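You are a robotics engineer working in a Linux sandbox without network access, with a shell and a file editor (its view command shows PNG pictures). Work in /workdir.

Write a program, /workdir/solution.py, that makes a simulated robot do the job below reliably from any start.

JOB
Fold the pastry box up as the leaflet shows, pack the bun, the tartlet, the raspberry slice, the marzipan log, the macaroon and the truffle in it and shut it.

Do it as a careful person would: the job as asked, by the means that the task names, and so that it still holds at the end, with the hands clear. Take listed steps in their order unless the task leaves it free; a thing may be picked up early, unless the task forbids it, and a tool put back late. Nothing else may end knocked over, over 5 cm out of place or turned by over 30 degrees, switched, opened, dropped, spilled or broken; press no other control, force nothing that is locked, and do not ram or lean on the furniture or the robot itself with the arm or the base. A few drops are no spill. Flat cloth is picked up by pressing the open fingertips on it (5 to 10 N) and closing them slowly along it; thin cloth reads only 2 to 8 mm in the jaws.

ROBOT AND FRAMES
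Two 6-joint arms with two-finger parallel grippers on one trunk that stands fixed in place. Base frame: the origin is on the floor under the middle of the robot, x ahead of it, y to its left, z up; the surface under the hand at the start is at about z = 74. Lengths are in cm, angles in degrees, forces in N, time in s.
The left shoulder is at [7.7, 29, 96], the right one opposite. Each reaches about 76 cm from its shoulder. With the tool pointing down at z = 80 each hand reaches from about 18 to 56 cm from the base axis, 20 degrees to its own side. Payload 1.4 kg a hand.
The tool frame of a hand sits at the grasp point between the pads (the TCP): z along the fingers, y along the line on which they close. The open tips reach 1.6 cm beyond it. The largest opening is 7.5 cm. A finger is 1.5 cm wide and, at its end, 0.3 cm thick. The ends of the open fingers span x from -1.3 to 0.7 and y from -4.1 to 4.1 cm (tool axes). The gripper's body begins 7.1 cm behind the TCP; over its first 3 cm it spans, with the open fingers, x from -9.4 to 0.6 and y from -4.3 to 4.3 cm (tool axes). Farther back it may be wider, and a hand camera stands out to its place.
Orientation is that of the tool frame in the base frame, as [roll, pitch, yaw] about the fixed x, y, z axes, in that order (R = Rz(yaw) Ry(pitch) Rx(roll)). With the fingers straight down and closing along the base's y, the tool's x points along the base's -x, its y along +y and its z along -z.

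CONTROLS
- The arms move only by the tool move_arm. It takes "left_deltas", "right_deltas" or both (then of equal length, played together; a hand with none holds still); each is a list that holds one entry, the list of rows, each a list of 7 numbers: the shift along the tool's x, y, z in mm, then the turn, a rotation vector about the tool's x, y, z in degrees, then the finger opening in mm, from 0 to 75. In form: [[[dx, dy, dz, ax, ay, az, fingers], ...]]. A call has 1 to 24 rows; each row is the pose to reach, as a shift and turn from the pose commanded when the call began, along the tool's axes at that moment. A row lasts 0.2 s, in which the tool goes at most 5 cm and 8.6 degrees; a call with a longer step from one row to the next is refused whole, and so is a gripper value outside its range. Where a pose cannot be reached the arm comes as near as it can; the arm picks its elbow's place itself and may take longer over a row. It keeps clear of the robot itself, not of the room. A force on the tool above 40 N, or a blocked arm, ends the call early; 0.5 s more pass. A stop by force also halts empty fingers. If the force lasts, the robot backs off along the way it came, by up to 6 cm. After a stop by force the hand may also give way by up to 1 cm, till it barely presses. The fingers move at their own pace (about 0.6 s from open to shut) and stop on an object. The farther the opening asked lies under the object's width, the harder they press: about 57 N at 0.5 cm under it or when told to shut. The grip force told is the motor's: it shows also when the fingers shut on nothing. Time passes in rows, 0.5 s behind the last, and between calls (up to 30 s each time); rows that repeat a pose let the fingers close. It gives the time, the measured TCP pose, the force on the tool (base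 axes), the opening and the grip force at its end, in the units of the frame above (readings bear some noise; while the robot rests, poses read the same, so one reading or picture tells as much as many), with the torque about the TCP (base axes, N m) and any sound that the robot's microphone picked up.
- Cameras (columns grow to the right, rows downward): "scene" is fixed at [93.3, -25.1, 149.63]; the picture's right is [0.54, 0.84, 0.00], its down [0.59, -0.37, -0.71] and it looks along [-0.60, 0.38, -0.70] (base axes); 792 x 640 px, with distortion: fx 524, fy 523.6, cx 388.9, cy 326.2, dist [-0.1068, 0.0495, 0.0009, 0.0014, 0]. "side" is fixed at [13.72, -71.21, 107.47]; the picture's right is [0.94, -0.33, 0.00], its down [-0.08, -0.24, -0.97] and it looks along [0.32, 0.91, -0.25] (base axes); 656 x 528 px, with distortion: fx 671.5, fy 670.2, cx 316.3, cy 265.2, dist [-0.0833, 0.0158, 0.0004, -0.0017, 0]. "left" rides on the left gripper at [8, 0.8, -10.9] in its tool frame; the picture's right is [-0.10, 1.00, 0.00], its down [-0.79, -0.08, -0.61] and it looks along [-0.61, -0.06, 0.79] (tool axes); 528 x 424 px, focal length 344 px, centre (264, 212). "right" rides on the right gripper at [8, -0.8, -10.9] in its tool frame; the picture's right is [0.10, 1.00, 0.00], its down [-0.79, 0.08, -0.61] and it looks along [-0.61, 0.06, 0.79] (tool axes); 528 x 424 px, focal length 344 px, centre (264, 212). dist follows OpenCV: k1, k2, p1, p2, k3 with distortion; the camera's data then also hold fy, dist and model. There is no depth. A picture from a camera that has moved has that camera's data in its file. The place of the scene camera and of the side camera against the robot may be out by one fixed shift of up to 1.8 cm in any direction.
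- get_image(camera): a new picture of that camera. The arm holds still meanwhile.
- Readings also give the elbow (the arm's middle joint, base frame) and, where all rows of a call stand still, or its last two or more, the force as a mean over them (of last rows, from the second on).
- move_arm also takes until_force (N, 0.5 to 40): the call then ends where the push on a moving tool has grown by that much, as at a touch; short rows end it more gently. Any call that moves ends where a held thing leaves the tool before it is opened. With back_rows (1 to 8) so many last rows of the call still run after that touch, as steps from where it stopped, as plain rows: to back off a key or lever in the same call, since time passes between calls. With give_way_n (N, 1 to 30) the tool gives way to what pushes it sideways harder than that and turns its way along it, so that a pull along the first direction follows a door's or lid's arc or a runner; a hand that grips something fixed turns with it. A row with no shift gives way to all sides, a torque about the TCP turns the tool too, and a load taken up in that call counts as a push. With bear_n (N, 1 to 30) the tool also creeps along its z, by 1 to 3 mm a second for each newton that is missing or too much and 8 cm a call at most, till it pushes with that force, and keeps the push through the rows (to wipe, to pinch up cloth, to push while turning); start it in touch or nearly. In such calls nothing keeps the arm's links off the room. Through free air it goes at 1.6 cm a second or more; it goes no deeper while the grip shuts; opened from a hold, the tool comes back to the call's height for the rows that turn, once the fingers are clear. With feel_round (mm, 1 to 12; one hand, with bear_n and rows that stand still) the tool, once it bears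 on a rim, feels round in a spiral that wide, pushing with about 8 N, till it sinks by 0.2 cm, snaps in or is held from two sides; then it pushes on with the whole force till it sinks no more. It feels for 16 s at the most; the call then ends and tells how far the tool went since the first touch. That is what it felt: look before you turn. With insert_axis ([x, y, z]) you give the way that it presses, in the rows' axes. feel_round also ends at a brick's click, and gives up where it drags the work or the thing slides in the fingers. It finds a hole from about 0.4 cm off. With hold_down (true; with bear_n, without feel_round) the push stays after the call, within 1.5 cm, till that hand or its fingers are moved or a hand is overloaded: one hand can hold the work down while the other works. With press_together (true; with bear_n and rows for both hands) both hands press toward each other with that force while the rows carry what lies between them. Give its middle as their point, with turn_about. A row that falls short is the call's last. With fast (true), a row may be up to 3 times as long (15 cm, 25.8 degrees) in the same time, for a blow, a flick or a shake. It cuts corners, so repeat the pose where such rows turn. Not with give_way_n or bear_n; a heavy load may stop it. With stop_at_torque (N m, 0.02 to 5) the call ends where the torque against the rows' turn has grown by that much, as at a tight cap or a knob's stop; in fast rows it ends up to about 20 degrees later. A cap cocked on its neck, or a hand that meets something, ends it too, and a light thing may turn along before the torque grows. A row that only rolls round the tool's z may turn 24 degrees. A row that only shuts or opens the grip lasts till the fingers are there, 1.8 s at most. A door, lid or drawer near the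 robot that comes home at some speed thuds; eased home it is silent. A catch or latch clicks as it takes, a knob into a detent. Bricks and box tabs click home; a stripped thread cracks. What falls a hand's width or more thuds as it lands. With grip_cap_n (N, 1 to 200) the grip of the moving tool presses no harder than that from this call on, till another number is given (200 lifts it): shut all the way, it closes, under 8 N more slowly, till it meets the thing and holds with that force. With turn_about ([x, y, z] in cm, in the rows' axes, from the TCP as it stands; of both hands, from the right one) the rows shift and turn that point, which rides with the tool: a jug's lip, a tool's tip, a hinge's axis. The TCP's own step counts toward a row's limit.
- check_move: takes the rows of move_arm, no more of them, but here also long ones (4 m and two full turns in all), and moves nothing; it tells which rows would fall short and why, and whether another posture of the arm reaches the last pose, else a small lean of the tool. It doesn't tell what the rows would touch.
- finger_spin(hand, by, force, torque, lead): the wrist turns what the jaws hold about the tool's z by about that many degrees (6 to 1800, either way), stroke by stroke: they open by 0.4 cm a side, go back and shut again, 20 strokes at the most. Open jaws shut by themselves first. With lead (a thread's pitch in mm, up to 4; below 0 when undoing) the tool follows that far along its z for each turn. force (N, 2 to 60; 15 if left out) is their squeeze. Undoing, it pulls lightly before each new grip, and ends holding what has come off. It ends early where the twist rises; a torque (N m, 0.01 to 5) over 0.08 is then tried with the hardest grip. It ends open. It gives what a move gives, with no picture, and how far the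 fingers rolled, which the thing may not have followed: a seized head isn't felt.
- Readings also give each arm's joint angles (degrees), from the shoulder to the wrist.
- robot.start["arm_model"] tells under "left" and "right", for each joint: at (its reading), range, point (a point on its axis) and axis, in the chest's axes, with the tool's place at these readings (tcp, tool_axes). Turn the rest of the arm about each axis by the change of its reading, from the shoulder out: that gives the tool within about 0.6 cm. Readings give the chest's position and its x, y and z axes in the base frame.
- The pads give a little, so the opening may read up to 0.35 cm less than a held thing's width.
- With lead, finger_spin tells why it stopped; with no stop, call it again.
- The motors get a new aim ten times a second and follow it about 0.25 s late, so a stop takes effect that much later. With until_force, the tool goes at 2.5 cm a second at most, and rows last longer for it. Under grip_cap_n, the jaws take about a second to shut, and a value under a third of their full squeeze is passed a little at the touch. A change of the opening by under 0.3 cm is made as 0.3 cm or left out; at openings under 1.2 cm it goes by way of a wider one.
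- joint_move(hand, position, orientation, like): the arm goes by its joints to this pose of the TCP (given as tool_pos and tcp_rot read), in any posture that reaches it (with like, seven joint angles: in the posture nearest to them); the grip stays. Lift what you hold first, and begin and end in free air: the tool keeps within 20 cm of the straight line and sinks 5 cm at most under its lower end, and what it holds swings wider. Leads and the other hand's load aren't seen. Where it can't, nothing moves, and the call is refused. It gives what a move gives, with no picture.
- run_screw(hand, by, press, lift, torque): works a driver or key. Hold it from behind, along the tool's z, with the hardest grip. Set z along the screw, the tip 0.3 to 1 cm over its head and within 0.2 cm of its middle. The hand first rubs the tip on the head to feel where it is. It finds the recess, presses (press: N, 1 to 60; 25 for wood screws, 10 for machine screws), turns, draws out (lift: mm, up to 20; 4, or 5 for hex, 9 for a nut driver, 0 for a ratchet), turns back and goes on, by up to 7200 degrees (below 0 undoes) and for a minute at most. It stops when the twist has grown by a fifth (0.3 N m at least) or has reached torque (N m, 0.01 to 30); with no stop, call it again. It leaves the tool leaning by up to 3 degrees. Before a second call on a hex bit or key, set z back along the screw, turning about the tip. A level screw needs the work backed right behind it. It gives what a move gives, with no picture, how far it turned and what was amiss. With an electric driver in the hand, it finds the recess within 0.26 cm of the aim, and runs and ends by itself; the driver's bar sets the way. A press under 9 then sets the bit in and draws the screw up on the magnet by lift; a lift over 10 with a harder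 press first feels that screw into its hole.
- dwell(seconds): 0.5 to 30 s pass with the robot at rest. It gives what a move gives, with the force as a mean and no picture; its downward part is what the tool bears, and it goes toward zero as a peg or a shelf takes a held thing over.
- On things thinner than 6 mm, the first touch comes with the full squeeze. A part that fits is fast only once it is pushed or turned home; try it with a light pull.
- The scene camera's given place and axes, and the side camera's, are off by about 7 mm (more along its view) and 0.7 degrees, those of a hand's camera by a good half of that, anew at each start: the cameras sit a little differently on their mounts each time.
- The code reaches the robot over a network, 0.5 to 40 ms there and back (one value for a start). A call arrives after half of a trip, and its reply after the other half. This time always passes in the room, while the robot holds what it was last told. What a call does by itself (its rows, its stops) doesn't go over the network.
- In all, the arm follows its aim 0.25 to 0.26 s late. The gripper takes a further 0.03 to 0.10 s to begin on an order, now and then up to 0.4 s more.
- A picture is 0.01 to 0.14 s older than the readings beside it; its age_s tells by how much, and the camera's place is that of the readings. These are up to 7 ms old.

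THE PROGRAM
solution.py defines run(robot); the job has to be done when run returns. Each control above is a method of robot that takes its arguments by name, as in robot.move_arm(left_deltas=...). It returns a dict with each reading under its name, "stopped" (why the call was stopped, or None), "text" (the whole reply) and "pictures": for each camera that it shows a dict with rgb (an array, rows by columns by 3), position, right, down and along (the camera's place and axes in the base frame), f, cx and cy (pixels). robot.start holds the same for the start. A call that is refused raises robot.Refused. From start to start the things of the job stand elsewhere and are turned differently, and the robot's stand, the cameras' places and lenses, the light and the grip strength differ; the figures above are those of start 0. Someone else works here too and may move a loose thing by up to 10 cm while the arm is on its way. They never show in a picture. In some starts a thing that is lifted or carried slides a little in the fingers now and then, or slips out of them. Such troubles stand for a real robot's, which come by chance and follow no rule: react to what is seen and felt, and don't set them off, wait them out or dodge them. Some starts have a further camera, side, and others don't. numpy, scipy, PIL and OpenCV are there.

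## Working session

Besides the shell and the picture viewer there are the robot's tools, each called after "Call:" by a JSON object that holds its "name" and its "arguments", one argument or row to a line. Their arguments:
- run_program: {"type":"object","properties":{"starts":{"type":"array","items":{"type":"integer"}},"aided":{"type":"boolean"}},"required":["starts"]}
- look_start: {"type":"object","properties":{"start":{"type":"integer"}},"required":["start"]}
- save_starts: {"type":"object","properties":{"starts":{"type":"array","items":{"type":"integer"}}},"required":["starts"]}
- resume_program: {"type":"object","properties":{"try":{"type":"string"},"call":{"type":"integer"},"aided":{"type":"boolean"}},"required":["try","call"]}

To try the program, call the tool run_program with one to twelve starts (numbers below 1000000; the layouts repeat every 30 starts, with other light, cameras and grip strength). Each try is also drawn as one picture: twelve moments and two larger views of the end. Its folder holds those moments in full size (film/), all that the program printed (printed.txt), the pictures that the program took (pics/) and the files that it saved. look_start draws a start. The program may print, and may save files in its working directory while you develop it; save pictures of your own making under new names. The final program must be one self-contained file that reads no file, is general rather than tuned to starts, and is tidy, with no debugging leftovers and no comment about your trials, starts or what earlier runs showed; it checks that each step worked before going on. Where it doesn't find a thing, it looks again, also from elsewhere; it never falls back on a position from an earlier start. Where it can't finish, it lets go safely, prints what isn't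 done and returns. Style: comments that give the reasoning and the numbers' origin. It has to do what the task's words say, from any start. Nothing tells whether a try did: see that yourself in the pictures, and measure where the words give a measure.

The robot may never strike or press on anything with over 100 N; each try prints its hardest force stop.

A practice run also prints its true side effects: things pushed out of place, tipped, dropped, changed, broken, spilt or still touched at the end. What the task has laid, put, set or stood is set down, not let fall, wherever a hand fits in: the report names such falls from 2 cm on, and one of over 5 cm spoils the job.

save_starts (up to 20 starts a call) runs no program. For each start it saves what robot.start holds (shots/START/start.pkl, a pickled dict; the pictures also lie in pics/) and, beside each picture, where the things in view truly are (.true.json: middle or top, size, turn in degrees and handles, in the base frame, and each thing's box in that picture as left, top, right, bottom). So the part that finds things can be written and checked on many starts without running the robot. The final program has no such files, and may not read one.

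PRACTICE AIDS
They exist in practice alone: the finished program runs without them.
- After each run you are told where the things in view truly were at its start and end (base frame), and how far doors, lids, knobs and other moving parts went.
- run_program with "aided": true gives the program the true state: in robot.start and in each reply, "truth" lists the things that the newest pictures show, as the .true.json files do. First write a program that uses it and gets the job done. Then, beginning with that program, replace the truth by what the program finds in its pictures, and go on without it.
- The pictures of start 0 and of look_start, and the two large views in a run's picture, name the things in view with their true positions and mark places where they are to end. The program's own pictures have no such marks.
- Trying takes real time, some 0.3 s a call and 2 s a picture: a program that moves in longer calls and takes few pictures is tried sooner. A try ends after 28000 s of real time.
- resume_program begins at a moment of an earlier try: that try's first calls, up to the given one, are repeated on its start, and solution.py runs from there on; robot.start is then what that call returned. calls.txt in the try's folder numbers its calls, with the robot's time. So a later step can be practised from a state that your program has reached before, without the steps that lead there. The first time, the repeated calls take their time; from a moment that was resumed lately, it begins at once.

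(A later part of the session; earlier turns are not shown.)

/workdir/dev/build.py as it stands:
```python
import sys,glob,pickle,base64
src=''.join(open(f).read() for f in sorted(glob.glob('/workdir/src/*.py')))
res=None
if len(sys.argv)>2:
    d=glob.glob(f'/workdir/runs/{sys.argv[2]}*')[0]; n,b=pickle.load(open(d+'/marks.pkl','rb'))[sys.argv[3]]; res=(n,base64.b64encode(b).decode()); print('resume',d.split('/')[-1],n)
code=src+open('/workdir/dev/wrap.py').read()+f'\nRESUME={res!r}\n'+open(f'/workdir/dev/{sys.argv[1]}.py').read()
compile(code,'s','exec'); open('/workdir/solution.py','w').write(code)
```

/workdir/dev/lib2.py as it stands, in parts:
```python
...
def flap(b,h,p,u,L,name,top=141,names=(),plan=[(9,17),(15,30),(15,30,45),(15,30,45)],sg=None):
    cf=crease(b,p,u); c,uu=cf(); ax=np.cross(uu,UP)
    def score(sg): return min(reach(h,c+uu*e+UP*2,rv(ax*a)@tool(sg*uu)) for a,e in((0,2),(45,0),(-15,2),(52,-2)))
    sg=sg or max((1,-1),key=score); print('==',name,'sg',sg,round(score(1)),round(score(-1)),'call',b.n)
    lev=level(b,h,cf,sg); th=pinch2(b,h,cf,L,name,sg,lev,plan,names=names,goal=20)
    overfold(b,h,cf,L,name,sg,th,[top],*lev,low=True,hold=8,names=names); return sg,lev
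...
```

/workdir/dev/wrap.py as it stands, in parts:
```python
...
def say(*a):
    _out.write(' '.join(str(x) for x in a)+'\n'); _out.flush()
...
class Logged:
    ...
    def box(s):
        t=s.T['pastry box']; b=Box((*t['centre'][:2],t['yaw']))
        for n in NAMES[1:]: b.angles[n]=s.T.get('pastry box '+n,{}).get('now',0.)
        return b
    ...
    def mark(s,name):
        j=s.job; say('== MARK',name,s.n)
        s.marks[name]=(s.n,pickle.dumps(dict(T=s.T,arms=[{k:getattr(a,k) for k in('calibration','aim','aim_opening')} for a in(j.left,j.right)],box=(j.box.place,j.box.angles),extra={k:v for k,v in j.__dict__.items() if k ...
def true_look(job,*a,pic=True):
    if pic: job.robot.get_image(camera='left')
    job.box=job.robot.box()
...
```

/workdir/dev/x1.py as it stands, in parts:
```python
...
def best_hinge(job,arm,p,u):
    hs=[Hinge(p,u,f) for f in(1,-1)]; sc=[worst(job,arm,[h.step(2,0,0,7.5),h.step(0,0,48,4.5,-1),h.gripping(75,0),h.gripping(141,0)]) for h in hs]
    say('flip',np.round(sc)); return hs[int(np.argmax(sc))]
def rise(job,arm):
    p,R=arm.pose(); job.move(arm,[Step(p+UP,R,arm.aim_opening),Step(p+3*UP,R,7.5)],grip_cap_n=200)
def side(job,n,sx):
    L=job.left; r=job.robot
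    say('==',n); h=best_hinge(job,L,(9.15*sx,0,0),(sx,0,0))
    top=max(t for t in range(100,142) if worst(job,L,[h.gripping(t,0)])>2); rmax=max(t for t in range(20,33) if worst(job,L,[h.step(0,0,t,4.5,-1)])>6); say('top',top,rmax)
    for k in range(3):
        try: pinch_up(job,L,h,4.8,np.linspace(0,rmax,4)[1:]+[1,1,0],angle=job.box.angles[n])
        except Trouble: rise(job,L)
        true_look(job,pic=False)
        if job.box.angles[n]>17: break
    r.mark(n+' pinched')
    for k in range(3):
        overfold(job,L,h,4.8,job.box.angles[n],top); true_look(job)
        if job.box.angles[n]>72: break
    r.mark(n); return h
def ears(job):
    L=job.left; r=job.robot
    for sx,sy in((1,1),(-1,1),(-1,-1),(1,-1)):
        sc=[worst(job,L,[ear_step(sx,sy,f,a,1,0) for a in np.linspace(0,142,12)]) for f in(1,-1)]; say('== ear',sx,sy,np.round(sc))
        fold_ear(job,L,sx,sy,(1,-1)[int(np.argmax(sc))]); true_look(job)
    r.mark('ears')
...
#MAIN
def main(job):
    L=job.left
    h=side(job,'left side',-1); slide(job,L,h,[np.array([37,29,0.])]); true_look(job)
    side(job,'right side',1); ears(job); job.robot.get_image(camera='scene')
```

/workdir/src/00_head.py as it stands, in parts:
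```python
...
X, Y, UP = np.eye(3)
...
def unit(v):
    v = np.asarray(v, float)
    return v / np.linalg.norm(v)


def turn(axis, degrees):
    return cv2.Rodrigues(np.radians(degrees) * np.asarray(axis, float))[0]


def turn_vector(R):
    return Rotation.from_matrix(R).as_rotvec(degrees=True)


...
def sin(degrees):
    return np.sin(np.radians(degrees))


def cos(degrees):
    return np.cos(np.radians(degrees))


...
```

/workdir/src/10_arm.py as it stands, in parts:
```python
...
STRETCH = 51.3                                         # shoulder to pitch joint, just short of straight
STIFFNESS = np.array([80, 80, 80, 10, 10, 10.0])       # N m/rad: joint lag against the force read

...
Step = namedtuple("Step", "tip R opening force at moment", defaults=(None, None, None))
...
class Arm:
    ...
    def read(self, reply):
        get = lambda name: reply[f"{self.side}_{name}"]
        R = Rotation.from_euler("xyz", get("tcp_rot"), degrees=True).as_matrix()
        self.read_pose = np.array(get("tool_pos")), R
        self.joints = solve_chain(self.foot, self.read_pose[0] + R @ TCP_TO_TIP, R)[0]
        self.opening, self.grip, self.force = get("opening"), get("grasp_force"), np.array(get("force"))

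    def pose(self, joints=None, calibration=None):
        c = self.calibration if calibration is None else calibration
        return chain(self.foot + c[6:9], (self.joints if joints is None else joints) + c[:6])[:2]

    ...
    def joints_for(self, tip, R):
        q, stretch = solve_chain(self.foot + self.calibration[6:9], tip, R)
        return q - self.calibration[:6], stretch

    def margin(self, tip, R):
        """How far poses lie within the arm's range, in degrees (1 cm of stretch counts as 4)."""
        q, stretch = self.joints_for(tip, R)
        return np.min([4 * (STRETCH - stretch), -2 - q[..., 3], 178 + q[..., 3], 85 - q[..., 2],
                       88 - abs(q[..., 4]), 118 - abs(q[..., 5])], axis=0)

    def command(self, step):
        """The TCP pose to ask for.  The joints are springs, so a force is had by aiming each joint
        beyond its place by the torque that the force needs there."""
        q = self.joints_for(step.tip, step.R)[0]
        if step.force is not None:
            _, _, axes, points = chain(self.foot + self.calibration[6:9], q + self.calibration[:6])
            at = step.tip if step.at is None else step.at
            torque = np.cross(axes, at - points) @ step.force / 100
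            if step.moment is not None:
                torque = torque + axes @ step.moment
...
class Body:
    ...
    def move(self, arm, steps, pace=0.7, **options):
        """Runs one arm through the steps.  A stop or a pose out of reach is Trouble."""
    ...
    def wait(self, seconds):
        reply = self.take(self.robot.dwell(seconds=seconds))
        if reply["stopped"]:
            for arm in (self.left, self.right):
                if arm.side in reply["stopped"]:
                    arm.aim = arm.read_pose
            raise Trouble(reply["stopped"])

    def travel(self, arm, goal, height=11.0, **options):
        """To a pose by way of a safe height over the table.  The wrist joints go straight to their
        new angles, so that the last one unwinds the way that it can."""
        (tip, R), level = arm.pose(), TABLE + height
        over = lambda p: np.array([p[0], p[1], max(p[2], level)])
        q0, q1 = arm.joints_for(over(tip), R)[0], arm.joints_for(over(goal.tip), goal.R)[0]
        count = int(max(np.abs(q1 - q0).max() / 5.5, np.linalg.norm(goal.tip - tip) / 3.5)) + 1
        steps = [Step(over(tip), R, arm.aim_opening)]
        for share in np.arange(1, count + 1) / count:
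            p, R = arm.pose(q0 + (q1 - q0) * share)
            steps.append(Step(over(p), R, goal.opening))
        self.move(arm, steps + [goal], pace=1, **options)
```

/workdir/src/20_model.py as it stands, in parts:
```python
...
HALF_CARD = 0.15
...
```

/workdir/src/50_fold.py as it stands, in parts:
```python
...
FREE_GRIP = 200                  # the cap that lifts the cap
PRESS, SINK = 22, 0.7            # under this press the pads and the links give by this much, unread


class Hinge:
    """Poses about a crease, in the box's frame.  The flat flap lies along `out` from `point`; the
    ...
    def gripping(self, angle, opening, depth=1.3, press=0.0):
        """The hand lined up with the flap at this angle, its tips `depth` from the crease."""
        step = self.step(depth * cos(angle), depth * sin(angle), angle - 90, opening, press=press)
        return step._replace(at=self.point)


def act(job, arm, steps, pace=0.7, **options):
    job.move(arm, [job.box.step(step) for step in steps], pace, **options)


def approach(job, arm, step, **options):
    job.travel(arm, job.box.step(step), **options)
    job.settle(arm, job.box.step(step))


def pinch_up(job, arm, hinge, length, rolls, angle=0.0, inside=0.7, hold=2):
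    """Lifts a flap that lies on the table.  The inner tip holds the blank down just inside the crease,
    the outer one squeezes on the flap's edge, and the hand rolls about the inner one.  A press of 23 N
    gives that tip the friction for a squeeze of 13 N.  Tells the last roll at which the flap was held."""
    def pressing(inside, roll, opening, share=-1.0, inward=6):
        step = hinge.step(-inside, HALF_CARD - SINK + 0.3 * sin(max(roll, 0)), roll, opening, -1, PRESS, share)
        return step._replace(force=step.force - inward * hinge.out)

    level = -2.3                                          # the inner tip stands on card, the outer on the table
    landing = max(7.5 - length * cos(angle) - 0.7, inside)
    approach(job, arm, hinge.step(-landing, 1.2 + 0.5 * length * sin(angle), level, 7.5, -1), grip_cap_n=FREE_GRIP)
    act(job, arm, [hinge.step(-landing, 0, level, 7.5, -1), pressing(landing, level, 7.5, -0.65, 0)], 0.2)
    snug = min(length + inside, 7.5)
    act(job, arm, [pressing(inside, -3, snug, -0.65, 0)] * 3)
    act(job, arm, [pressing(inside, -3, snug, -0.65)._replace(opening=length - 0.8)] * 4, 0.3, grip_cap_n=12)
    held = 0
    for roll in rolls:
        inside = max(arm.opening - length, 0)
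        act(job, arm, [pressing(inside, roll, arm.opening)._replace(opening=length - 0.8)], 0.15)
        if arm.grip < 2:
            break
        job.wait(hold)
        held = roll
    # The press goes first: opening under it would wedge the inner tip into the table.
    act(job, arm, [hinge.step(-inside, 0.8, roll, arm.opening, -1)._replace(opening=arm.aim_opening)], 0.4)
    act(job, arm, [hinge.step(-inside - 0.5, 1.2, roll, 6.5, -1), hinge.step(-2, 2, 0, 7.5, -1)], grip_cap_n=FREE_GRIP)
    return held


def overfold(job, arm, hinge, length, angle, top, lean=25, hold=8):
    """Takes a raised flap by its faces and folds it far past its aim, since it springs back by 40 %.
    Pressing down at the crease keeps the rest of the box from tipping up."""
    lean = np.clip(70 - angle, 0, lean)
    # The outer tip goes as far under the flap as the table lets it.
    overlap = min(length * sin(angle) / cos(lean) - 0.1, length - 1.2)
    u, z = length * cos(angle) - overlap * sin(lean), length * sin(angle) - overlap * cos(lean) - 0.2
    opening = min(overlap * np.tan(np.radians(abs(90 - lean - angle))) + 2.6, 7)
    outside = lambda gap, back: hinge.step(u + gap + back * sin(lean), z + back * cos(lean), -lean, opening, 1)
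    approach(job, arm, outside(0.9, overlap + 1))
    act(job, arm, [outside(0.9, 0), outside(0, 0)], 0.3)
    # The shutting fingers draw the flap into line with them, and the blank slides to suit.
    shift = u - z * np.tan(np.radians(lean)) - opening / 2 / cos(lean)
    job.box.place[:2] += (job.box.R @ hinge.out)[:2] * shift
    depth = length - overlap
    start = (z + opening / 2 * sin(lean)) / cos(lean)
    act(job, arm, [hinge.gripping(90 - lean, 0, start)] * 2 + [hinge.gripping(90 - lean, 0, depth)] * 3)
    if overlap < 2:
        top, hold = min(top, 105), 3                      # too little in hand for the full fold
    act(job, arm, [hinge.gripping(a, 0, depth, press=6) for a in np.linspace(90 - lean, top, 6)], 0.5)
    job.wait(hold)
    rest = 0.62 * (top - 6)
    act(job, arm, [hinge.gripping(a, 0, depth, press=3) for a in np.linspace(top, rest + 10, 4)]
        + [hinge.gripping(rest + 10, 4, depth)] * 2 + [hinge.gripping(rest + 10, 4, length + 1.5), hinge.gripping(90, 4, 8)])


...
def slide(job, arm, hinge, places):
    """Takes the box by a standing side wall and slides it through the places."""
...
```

```bash
cd /workdir; python - <<'E'
s=open('src/10_arm.py').read()
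s=s.replace('''        """How far poses lie within the arm's range, in degrees (1 cm of stretch counts as 4)."""
        q, stretch = self.joints_for(tip, R)
        return np.min([4 * (STRETCH - stretch), -2 - q[..., 3], 178 + q[..., 3], 85 - q[..., 2],
                       88 - abs(q[..., 4]), 118 - abs(q[..., 5])], axis=0)
''','''        """How far poses lie within the arm's range, in degrees (1 cm of stretch counts as 4)."""
        q, stretch = self.joints_for(tip, R)
        low, high = self.limits()
        return np.minimum(4 * (STRETCH - stretch), np.minimum(q - low, high - q).min(-1))

    def limits(self):
        """The stops hold for the true angles, and the controller minds them in the read ones."""
        return RANGE[0] - np.minimum(self.calibration[:6], 0), RANGE[1] - np.maximum(self.calibration[:6], 0)

    def strain(self, step):
        """How far a step's force puts the command from the hand.  At about 1 the arm counts as blocked."""
        (p, R), (p0, R0) = self.command(step), self.command(step._replace(force=None))
        return max(np.linalg.norm(p - p0) / 15, np.linalg.norm(turn_vector(R @ R0.T)) / 28)
''')
s=s.replace('''STIFFNESS = ''','''RANGE = np.array([[-140, -88, -88, -178, -88, -118], [140, 118, 85, -4, 88, 118.0]])
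STIFFNESS = ''',1)
a=s.index("        q0, q1 = arm.joints_for(over(tip)"); b=s.index("        self.move(arm, steps + [goal]")
s=s[:a]+'''        low, high = arm.limits()

        def reachable(p, R):
            """A leaning hand may have to come more upright at that height."""
            for _ in range(15):
                if arm.margin(p, R) > 2 or arm.joints_for(p, R)[0][3] < -60:
                    break
                R = turn(unit(np.cross(p - arm.foot, UP) * [1, 1, 0]), 3) @ R
            return np.clip(arm.joints_for(p, R)[0], low + 2, high - 2)

        q0, q1 = reachable(over(tip), R), reachable(over(goal.tip), goal.R)
        count = int(max(np.abs(q1 - q0).max() / 5.5, np.linalg.norm(goal.tip - tip) / 3.5)) + 1
        steps = [Step(*arm.pose(q0), arm.aim_opening)]
        for share in np.arange(1, count + 1) / count:
            p, R = arm.pose(q0 + (q1 - q0) * share)
            steps.append(Step(*arm.pose(reachable(over(p), R)), goal.opening))
'''+s[b:]
open('src/10_arm.py','w').write(s)

s=open('src/50_fold.py').read()
a=s.index('def pinch_up'); b=s.index('def overfold')
s=s[:a]+'''def pinch_step(hinge, angle, inside, roll, opening, share=-1.0, inward=6):
    """The inner tip presses on the base.  Its friction and the arm's inward push bear the squeeze, until
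    the flap is steep enough (35 degrees) to stop that tip in the corner."""
    flat = np.clip((35 - angle - 1.3 * roll) / 10, 0, 1)
    press = 17 + 5 * flat
    step = hinge.step(-inside, HALF_CARD - sink(press) + 0.3 * sin(max(roll, 0)), roll, opening, -1, press, share)
    return step._replace(force=step.force - inward * flat * hinge.out)


def pinch_up(job, arm, hinge, length, angle, top=32, inside=0.7):
    """Lifts a flap that lies on the table.  The inner tip holds the blank down just inside the crease,
    the outer one squeezes on the flap's edge, and the hand rolls about the inner one.  Tells the last
    roll at which the flap was held."""
    def feasible(roll):
        step = job.box.step(pinch_step(hinge, angle, inside, roll, length + inside))
        return arm.strain(step) < 0.9 and arm.margin(step.tip, step.R) > 3

    top = next((roll - 2 for roll in range(12, top + 1, 2) if not feasible(roll)), top)
    level = -2.3                                          # the inner tip stands on card, the outer on the table
    landing, snug, shut = max(7.5 - length * cos(angle) - 0.7, inside), min(length + inside, 7.5), length - 0.8
    approach(job, arm, hinge.step(-landing, 1.2, level, 7.5, -1), grip_cap_n=FREE_GRIP)
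    act(job, arm, [hinge.step(-landing, 0, level, 7.5, -1), pinch_step(hinge, 0, landing, level, 7.5, -0.65, 0)], 0.2)
    act(job, arm, [pinch_step(hinge, 0, inside, -3, snug, -0.65, 0)] * 3)
    act(job, arm, [pinch_step(hinge, 0, inside, -3, snug, -0.65)._replace(opening=shut)] * 4, 0.3, grip_cap_n=12)
    held = 0
    for roll in np.linspace(0, top, int(top / 12) + 2)[1:]:
        inside = max(arm.opening - length, 0)
        act(job, arm, [pinch_step(hinge, angle, inside, roll, arm.opening)._replace(opening=shut)], 0.15)
        if arm.grip < 2:
            break
        job.wait(5 if roll == top else 1.5)               # the crease takes a set in about 2 s
        held = roll
    # The press goes first: opening under it would wedge the inner tip into the table.
    act(job, arm, [hinge.step(-inside, 0.1, roll, arm.opening, -1)._replace(opening=shut)], 0.4)
    act(job, arm, [hinge.step(-inside - 0.3, 0.8, roll, 6.5, -1), hinge.step(-2, 2, 0, 7.5, -1)], grip_cap_n=FREE_GRIP)
    return held


'''+s[b:]
s=s.replace('''PRESS, SINK = 22, 0.7            # under this press the pads and the links give by this much, unread
''','''

def sink(press):
    """How far below the surface the tips read under a press: the pads and the links give."""
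    return 0.2 + 0.022 * press
''')
s=s.replace('''def overfold(job, arm, hinge, length, angle, top, lean=25, hold=8):''','''def overfold(job, arm, hinge, length, angle, top, hold=8):''')
s=s.replace('''    lean = np.clip(70 - angle, 0, lean)
''','''    within = lambda step: arm.margin(*job.box.step(step)[:2]) > 3
    lean = next((a for a in np.arange(np.clip(70 - angle, 0, 25), 0, -2) if within(hinge.step(length, 3, -a, 5, 1))), 0)
''')
s=s.replace('''    act(job, arm, [hinge.gripping(a, 0, depth, press=6)''','''    top = next(a for a in range(top, 60, -1) if within(hinge.gripping(a, 0, depth)))
    act(job, arm, [hinge.gripping(a, 0, depth, press=6)''')
open('src/50_fold.py','w').write(s)
s=open('dev/x1.py').read()
a=s.index('def side('); b=s.index('def ears(')
s=s[:a]+'''def flap(job,n,p,u,Ln,goal=72,top=141):
    L=job.left; r=job.robot
    say('==',n); h=best_hinge(job,L,p,u)
    for k in range(4):
        if job.box.angles[n]>17: break
        try: pinch_up(job,L,h,Ln,job.box.angles[n])
        except Trouble: rise(job,L)
        true_look(job,pic=False)
    for k in range(3):
        if job.box.angles[n]>goal: break
        overfold(job,L,h,Ln,job.box.angles[n],top); true_look(job)
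    r.mark(n); return h
def side(job,n,sx,**k): return flap(job,n,(9.15*sx,0,0),(sx,0,0),4.8,**k)
def to(job,*place,sx=-1):
    v=job.robot.verbose; job.robot.verbose=False
    slide(job,job.left,Hinge((9.15*sx,0,0),(sx,0,0),-sx),[np.array(place,float)]); true_look(job); job.robot.verbose=v; say('slid',job.box.place)
'''+s[b:s.index('#MAIN')]+'''#MAIN
def main(job):
    true_look(job); to(job,38,29,0); side(job,'left side',-1,goal=76)
    to(job,34,29,0); side(job,'right side',1); to(job,39,29,0); ears(job); job.robot.get_image(camera='scene')
'''
open('dev/x1.py','w').write(s)
E
python dev/build.py x1 028 'left side'
```

```text
resume 028_start13 56
```

Call:
{"name": "resume_program", "arguments": {
  "try": "028_start13",
  "call": 56,
  "aided": true
}}

```text
start 13: the program ran to its end; ended at 416 s after 106 calls; force stops 1, the hardest at 40 N; side effects: none; picture: runs/029_start13/film.png
truly, at the start (base frame, cm): pastry box middle [45.7, 24.9, 74.1], turned -1.0 degrees; bun middle [53.2, -25.6, 75.8], turned 120.0 degrees; pastry box inside top [45.7, 25.0, 74.3], turned -1.0 degrees; tartlet middle [48.4, -17.3, 75.6], turned 120.0 degrees; raspberry slice middle [60.6, -21.3, 75.7], turned 120.0 degrees; marzipan log middle [55.7, -13.0, 75.9], turned 120.0 degrees; macaroon middle [67.9, -17.0, 75.9], turned 120.0 degrees; truffle middle [63.1, -8.7, 75.9], turned 120.0 degrees; pastry box left front ear middle [33.9, 14.4, 74.1], turned to -0.0 degrees (shut 90.0, open 0.0); pastry box inner wall middle [45.3, 8.9, 74.1], turned to -0.0 degrees (shut 90.0, open 0.0); pastry box wall top middle [45.3, 11.5, 74.1], turned to -0.0 degrees (shut 90.0, open 0.0); pastry box front wall middle [45.4, 14.3, 74.1], turned to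 -0.0 degrees (shut 90.0, open 0.0); pastry box left side middle [34.1, 25.2, 74.1], turned to 0.0 degrees (shut 90.0, open 0.0); pastry box right front ear middle [57.0, 13.8, 74.1], turned to -0.0 degrees (shut 90.0, open 0.0); pastry box left back ear middle [34.4, 35.7, 74.1], turned to 0.0 degrees (shut 90.0, open 0.0); pastry box right side middle [57.2, 24.6, 74.1], turned to 0.0 degrees (shut 90.0, open 0.0)
truly, at the end (base frame, cm): pastry box middle [41.9, 29.1, 74.1], turned 1.0 degrees; bun middle [53.2, -25.6, 75.8], turned 120.0 degrees; pastry box inside top [41.9, 29.3, 74.3], turned 1.0 degrees; tartlet middle [48.4, -17.3, 75.6], turned 120.0 degrees; raspberry slice middle [60.6, -21.3, 75.7], turned 120.0 degrees; marzipan log middle [55.7, -13.0, 75.9], turned 120.0 degrees; macaroon middle [67.9, -17.0, 75.9], turned 120.0 degrees; truffle middle [63.1, -8.7, 75.9], turned 120.0 degrees; pastry box right front ear middle [48.7, 20.7, 76.9], turned to 75.3 degrees (shut 90.0, open 0.0); pastry box front wall middle [42.0, 18.6, 74.2], turned to 0.2 degrees (shut 90.0, open 0.0); pastry box wall top middle [42.1, 15.8, 74.2], turned to 0.0 degrees (shut 90.0, open 0.0); pastry box right side middle [51.3, 29.3, 76.5], turned to 83.0 degrees (shut 90.0, open 0.0); pastry box inner wall middle [42.1, 13.1, 74.2], turned to -0.0 degrees (shut 90.0, open 0.0); pastry box left front ear middle [35.3, 20.8, 77.0], turned to 81.5 degrees (shut 90.0, open 0.0); pastry box left side middle [32.3, 29.0, 76.5], turned to 79.8 degrees (shut 90.0, open 0.0); pastry box right back ear middle [48.7, 37.8, 76.8], turned to 73.2 degrees (shut 90.0, open 0.0)
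truly, parts that move: pastry box left front ear turns from 90 (shut) to 0 (open) degrees: -0 at the start, -0.6 to 138 on the way, 81.5 at the end; pastry box inner wall turns from 90 (shut) to 0 (open) degrees: -0 at the start, -0 to -0 on the way, -0 at the end; pastry box wall top turns from 90 (shut) to 0 (open) degrees: -0 at the start, -0 to 0.1 on the way, 0 at the end; pastry box front wall turns from 90 (shut) to 0 (open) degrees: -0 at the start, -0 to 1 on the way, 0.2 at the end; pastry box left side turns from 90 (shut) to 0 (open) degrees: 0 at the start, 0 to 134.3 on the way, 79.8 at the end; pastry box right front ear turns from 90 (shut) to 0 (open) degrees: -0 at the start, -10.6 to 127.7 on the way, 75.3 at the end; pastry box left back ear turns from 90 (shut) to 0 (open) degrees: 0 at the start, -0.5 to 138.9 on the way, 82.1 at the end; pastry box right side turns from 90 (shut) to 0 (open) degrees: 0 at the start, 0 to 139.6 on the way, 83 at the end
```

```bash
cd /workdir; cat runs/$(ls runs | tail -1)/out.txt
```

```text
slid [41.1 28.6 -2. ]
== left side
flip [-2. -2.]
64 l -13.3,1.0,10.87 z4,0 o3.91 g0 f-1,0,-0 lS=65 @41.1,28.6,-2.0 t0
65 l -10.2,0.0,5.52 z6,0 o3.91 g0 f-4,3,1
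66 l -9.2,0.0,0.73 z5,0 o3.91 g0 f-3,-1,2
67 l -9.5,0.0,1.06 z6,0 o0.19 g58 f1,-1,-3 lS=84 @41.7,28.6,-2.0 t1
68 l -8.7,0.0,0.45 z-45,-1 o0.19 g58 f-6,1,6 lS=134 @42.0,28.3,-3.0 t0
69 l -8.7,0.0,0.44 z-45,-1 o0.19 g58 f-4,-1,6
70 l -9.5,0.2,7.68 z-0,-0 o4.00 g0 f2,0,-2 lS=80 @41.7,28.5,-2.0 t0
== MARK left side 71
slid [36.3 28.9  0. ]
== right side
flip [17. 17.]
79 l 3.5,2.3,12.73 z-2,-0 o7.50 g0 f-5,0,-2 @36.3,28.9,0.0 t0
80 l 11.2,-0.0,1.56 z-2,-0 o7.50 g0 f0,-0,2
81 l 10.9,0.1,1.12 z-2,-0 o7.50 g0 f6,-2,-3
82 l 10.9,-0.2,-0.76 z-2,-1 o7.47 g0 f-5,-1,21
83 l 11.0,-0.1,-0.79 z-3,-1 o5.64 g9 f-2,0,20 F=1 rS=1 @36.4,28.9,-1.0 t0
84 l 10.6,-0.1,-0.94 z-4,-1 o5.24 g12 f6,-0,20
85 l 10.5,-0.2,-0.57 z5,-1 o5.21 g10 f9,0,20 rS=12
86 l 10.5,-0.1,-0.60 z5,-1 o5.21 g10 f6,-0,21
87 l 10.3,-0.1,-0.31 z11,-1 o5.18 g8 f9,-1,20 rS=19
88 l 10.4,-0.1,-0.33 z11,-1 o5.18 g7 f7,-0,21
89 l 11.3,-0.0,0.57 z13,0 o4.09 g0 f1,-0,1 rS=6 lS=79 @35.8,29.0,-1.0 t0
90 l 11.4,0.2,2.12 z0,0 o7.50 g0 f-4,0,1
91 l 11.0,-0.2,1.62 z-2,0 o7.50 g0 f-1,0,2
92 l 10.6,-0.1,0.86 z-3,0 o7.50 g0 f-2,0,-2
93 l 10.9,-0.4,-0.75 z-2,-1 o7.50 g0 f2,-0,22
94 l 11.0,-0.3,-0.77 z-3,-1 o5.55 g3 f-4,0,20 rS=7 rFE=1
95 l 10.4,-0.3,-0.93 z-4,-1 o5.42 g11 f4,-1,19
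96 l 10.4,-0.5,-0.40 z9,-1 o5.05 g16 f6,-0,21 rS=21
97 l 10.4,-0.5,-0.40 z9,-1 o5.05 g16 f6,-0,21
98 l 10.6,-0.4,0.31 z19,-1 o4.93 g10 f0,0,19 rS=32
99 l 10.6,-0.4,0.31 z19,-1 o4.93 g9 f2,-0,18
100 l 10.7,-0.2,0.67 z30,-1 o4.46 g13 f0,-1,20 rS=36 @35.3,29.1,-2.0 t0
101 l 10.7,-0.2,0.67 z30,-1 o4.46 g13 f-0,-1,19
102 l 11.4,-0.0,1.57 z32,0 o3.94 g0 f-1,0,1 rS=17
103 l 11.5,0.1,2.21 z1,0 o7.50 g0 f0,-1,1
104 l 11.1,-0.1,1.40 z-2,0 o7.50 g0 f-3,1,2
105 l 10.5,-0.1,0.97 z-3,0 o7.50 g0 f-3,-0,0
106 l 10.7,-0.4,-0.74 z-2,-1 o7.47 g0 f-0,-0,21
   NOTE 107 ['stopped in row 2 (left hand): the force on the tool passed its limit at 40 N (the readings are from after the stop); the commanded pose is now the measured one']
107 l 10.9,-0.2,-0.25 z-2,-0 o6.04 g0 f3,-0,2 rS=18
108 l 10.6,-0.3,2.07 z-3,-1 o7.50 g0 f-1,1,0 @35.0,29.2,-2.0 t0
109 l 12.8,-0.1,2.43 z-23,-1 o4.40 g0 f-12,2,-0
110 l 13.3,-0.2,2.70 z-22,-1 o4.40 g0 f-6,-0,1
111 l 11.9,-0.2,0.54 z-21,-1 o4.40 g0 f10,-1,1
112 l 10.8,0.0,3.07 z-25,-1 o0.19 g58 f-4,0,2 rS=65 @35.4,29.3,-3.0 t0
113 l 8.3,-0.2,3.11 z12,-1 o0.19 g58 f-1,-0,14 rS=101
114 l 8.2,-0.1,3.10 z12,-1 o0.19 g58 f-1,0,13
115 l 10.1,0.1,7.35 z-1,-1 o4.00 g0 f7,-1,-2 rS=56
117 l 11.0,-0.0,5.22 z-13,-1 o4.00 g0 f0,-1,2
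118 l 8.8,0.1,0.21 z-14,-1 o4.00 g0 f8,-1,-1
119 l 9.1,0.1,0.46 z-15,-1 o0.19 g58 f-2,0,-1 rS=75 @34.6,29.5,-4.0 t0
120 l 8.4,-0.2,0.10 z50,-1 o0.22 g58 f0,0,11 F=0 rS=139 rFE=-8 rBE=-8 @34.7,29.4,-3.0 t0
121 l 8.3,-0.2,0.10 z50,-1 o0.22 g58 f0,1,10 rFE=-11 rBE=-10
122 l 9.7,0.2,7.72 z0,-1 o4.00 g0 f-3,-0,-2 rS=83 rFE=-1 rBE=-1 @34.6,29.1,-3.0 t0
== MARK right side 123
slid [38.9 29.1  0. ]
== ear 1 1 [-59.  17.]
130 l 0.1,9.5,11.53 z-0,-1 o3.01 g0 f-3,-1,-0 lS=80 @38.9,29.1,0.0 t0
131 l 9.2,12.5,6.74 z-0,-1 o3.01 g0 f-5,-1,2
132 l 8.9,12.4,6.40 z-1,-0 o3.01 g0 f-5,-1,-0
133 l 9.0,12.6,0.92 z-0,-1 o0.19 g58 f-1,-1,1 rS=90 rBE=-0
134 l 4.4,9.2,0.93 z-0,0 o0.19 g58 f0,-1,4 rS=89 rBE=76
135 l 5.3,5.3,0.89 z-0,1 o0.19 g58 f2,1,4 rBE=126 @41.1,27.2,14.0 t0
136 l 5.3,5.3,0.87 z-0,1 o0.19 g58 f-1,0,4
137 l 4.6,9.1,8.04 z-1,-0 o2.01 g0 f0,1,-2 rS=83 rBE=73
== ear -1 1 [ 31. -58.]
139 l -9.2,10.2,6.80 z-0,-1 o3.01 g0 f1,-1,3
140 l -9.4,10.1,6.64 z-1,-0 o3.01 g0 f-2,-1,0
141 l -9.6,10.1,0.93 z0,-0 o0.19 g58 f-0,-0,2 lS=90 @41.6,27.2,13.0 t0
142 l -7.2,8.4,0.91 z1,1 o0.19 g58 f-1,-1,7 lS=88 lBE=76
143 l -7.8,5.9,0.91 z0,1 o0.19 g58 f3,-1,5 lS=89 lBE=139 @41.1,27.3,11.0 t0
144 l -7.8,5.9,0.91 z0,1 o0.19 g58 f2,-1,4
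145 l -7.9,7.4,8.31 z-1,-0 o2.01 g0 f1,0,-3 lS=80 lBE=82
== ear -1 -1 [ 41. -62.]
147 l -9.2,-10.1,6.96 z-0,-1 o3.01 g0 f0,-1,1
148 l -9.4,-10.3,0.84 z-0,-1 o0.19 g58 f-0,1,1 lS=90 @41.1,27.3,12.0 t0
149 l -6.9,-8.6,0.79 z0,-1 o0.22 g58 f2,-0,2 lFE=75
150 l -7.7,-6.3,1.01 z1,-1 o0.22 g58 f3,-2,4 lFE=138 @41.2,27.4,13.0 t1
151 l -7.7,-6.3,1.00 z1,-1 o0.22 g58 f2,-1,4
152 l -7.5,-7.7,8.48 z-1,-0 o2.01 g0 f-6,4,-1 lS=80 lFE=82 @41.1,27.2,12.0 t0
== ear 1 -1 [-60.   3.]
154 l 8.8,-12.6,7.05 z-0,-1 o3.01 g0 f0,0,1
155 l 9.0,-12.5,6.51 z-0,-1 o3.01 g0 f5,-3,-0
156 l 9.2,-12.5,1.12 z0,-1 o0.19 g58 f-3,1,1 rS=90 rFE=0
157 l 4.5,-9.1,1.06 z-1,-1 o0.22 g58 f-3,0,4 rFE=77
158 l 5.5,-5.2,1.03 z-2,-1 o0.22 g58 f-5,-1,7 rS=89 rFE=127 @41.7,29.3,0.0 t0
159 l 5.5,-5.1,1.08 z-2,-1 o0.22 g58 f-0,-1,5
160 l 5.0,-9.0,8.46 z-1,-1 o2.01 g0 f-1,0,-2 rS=83 rFE=75 @41.9,29.1,1.0 t0
== MARK ears 161
```

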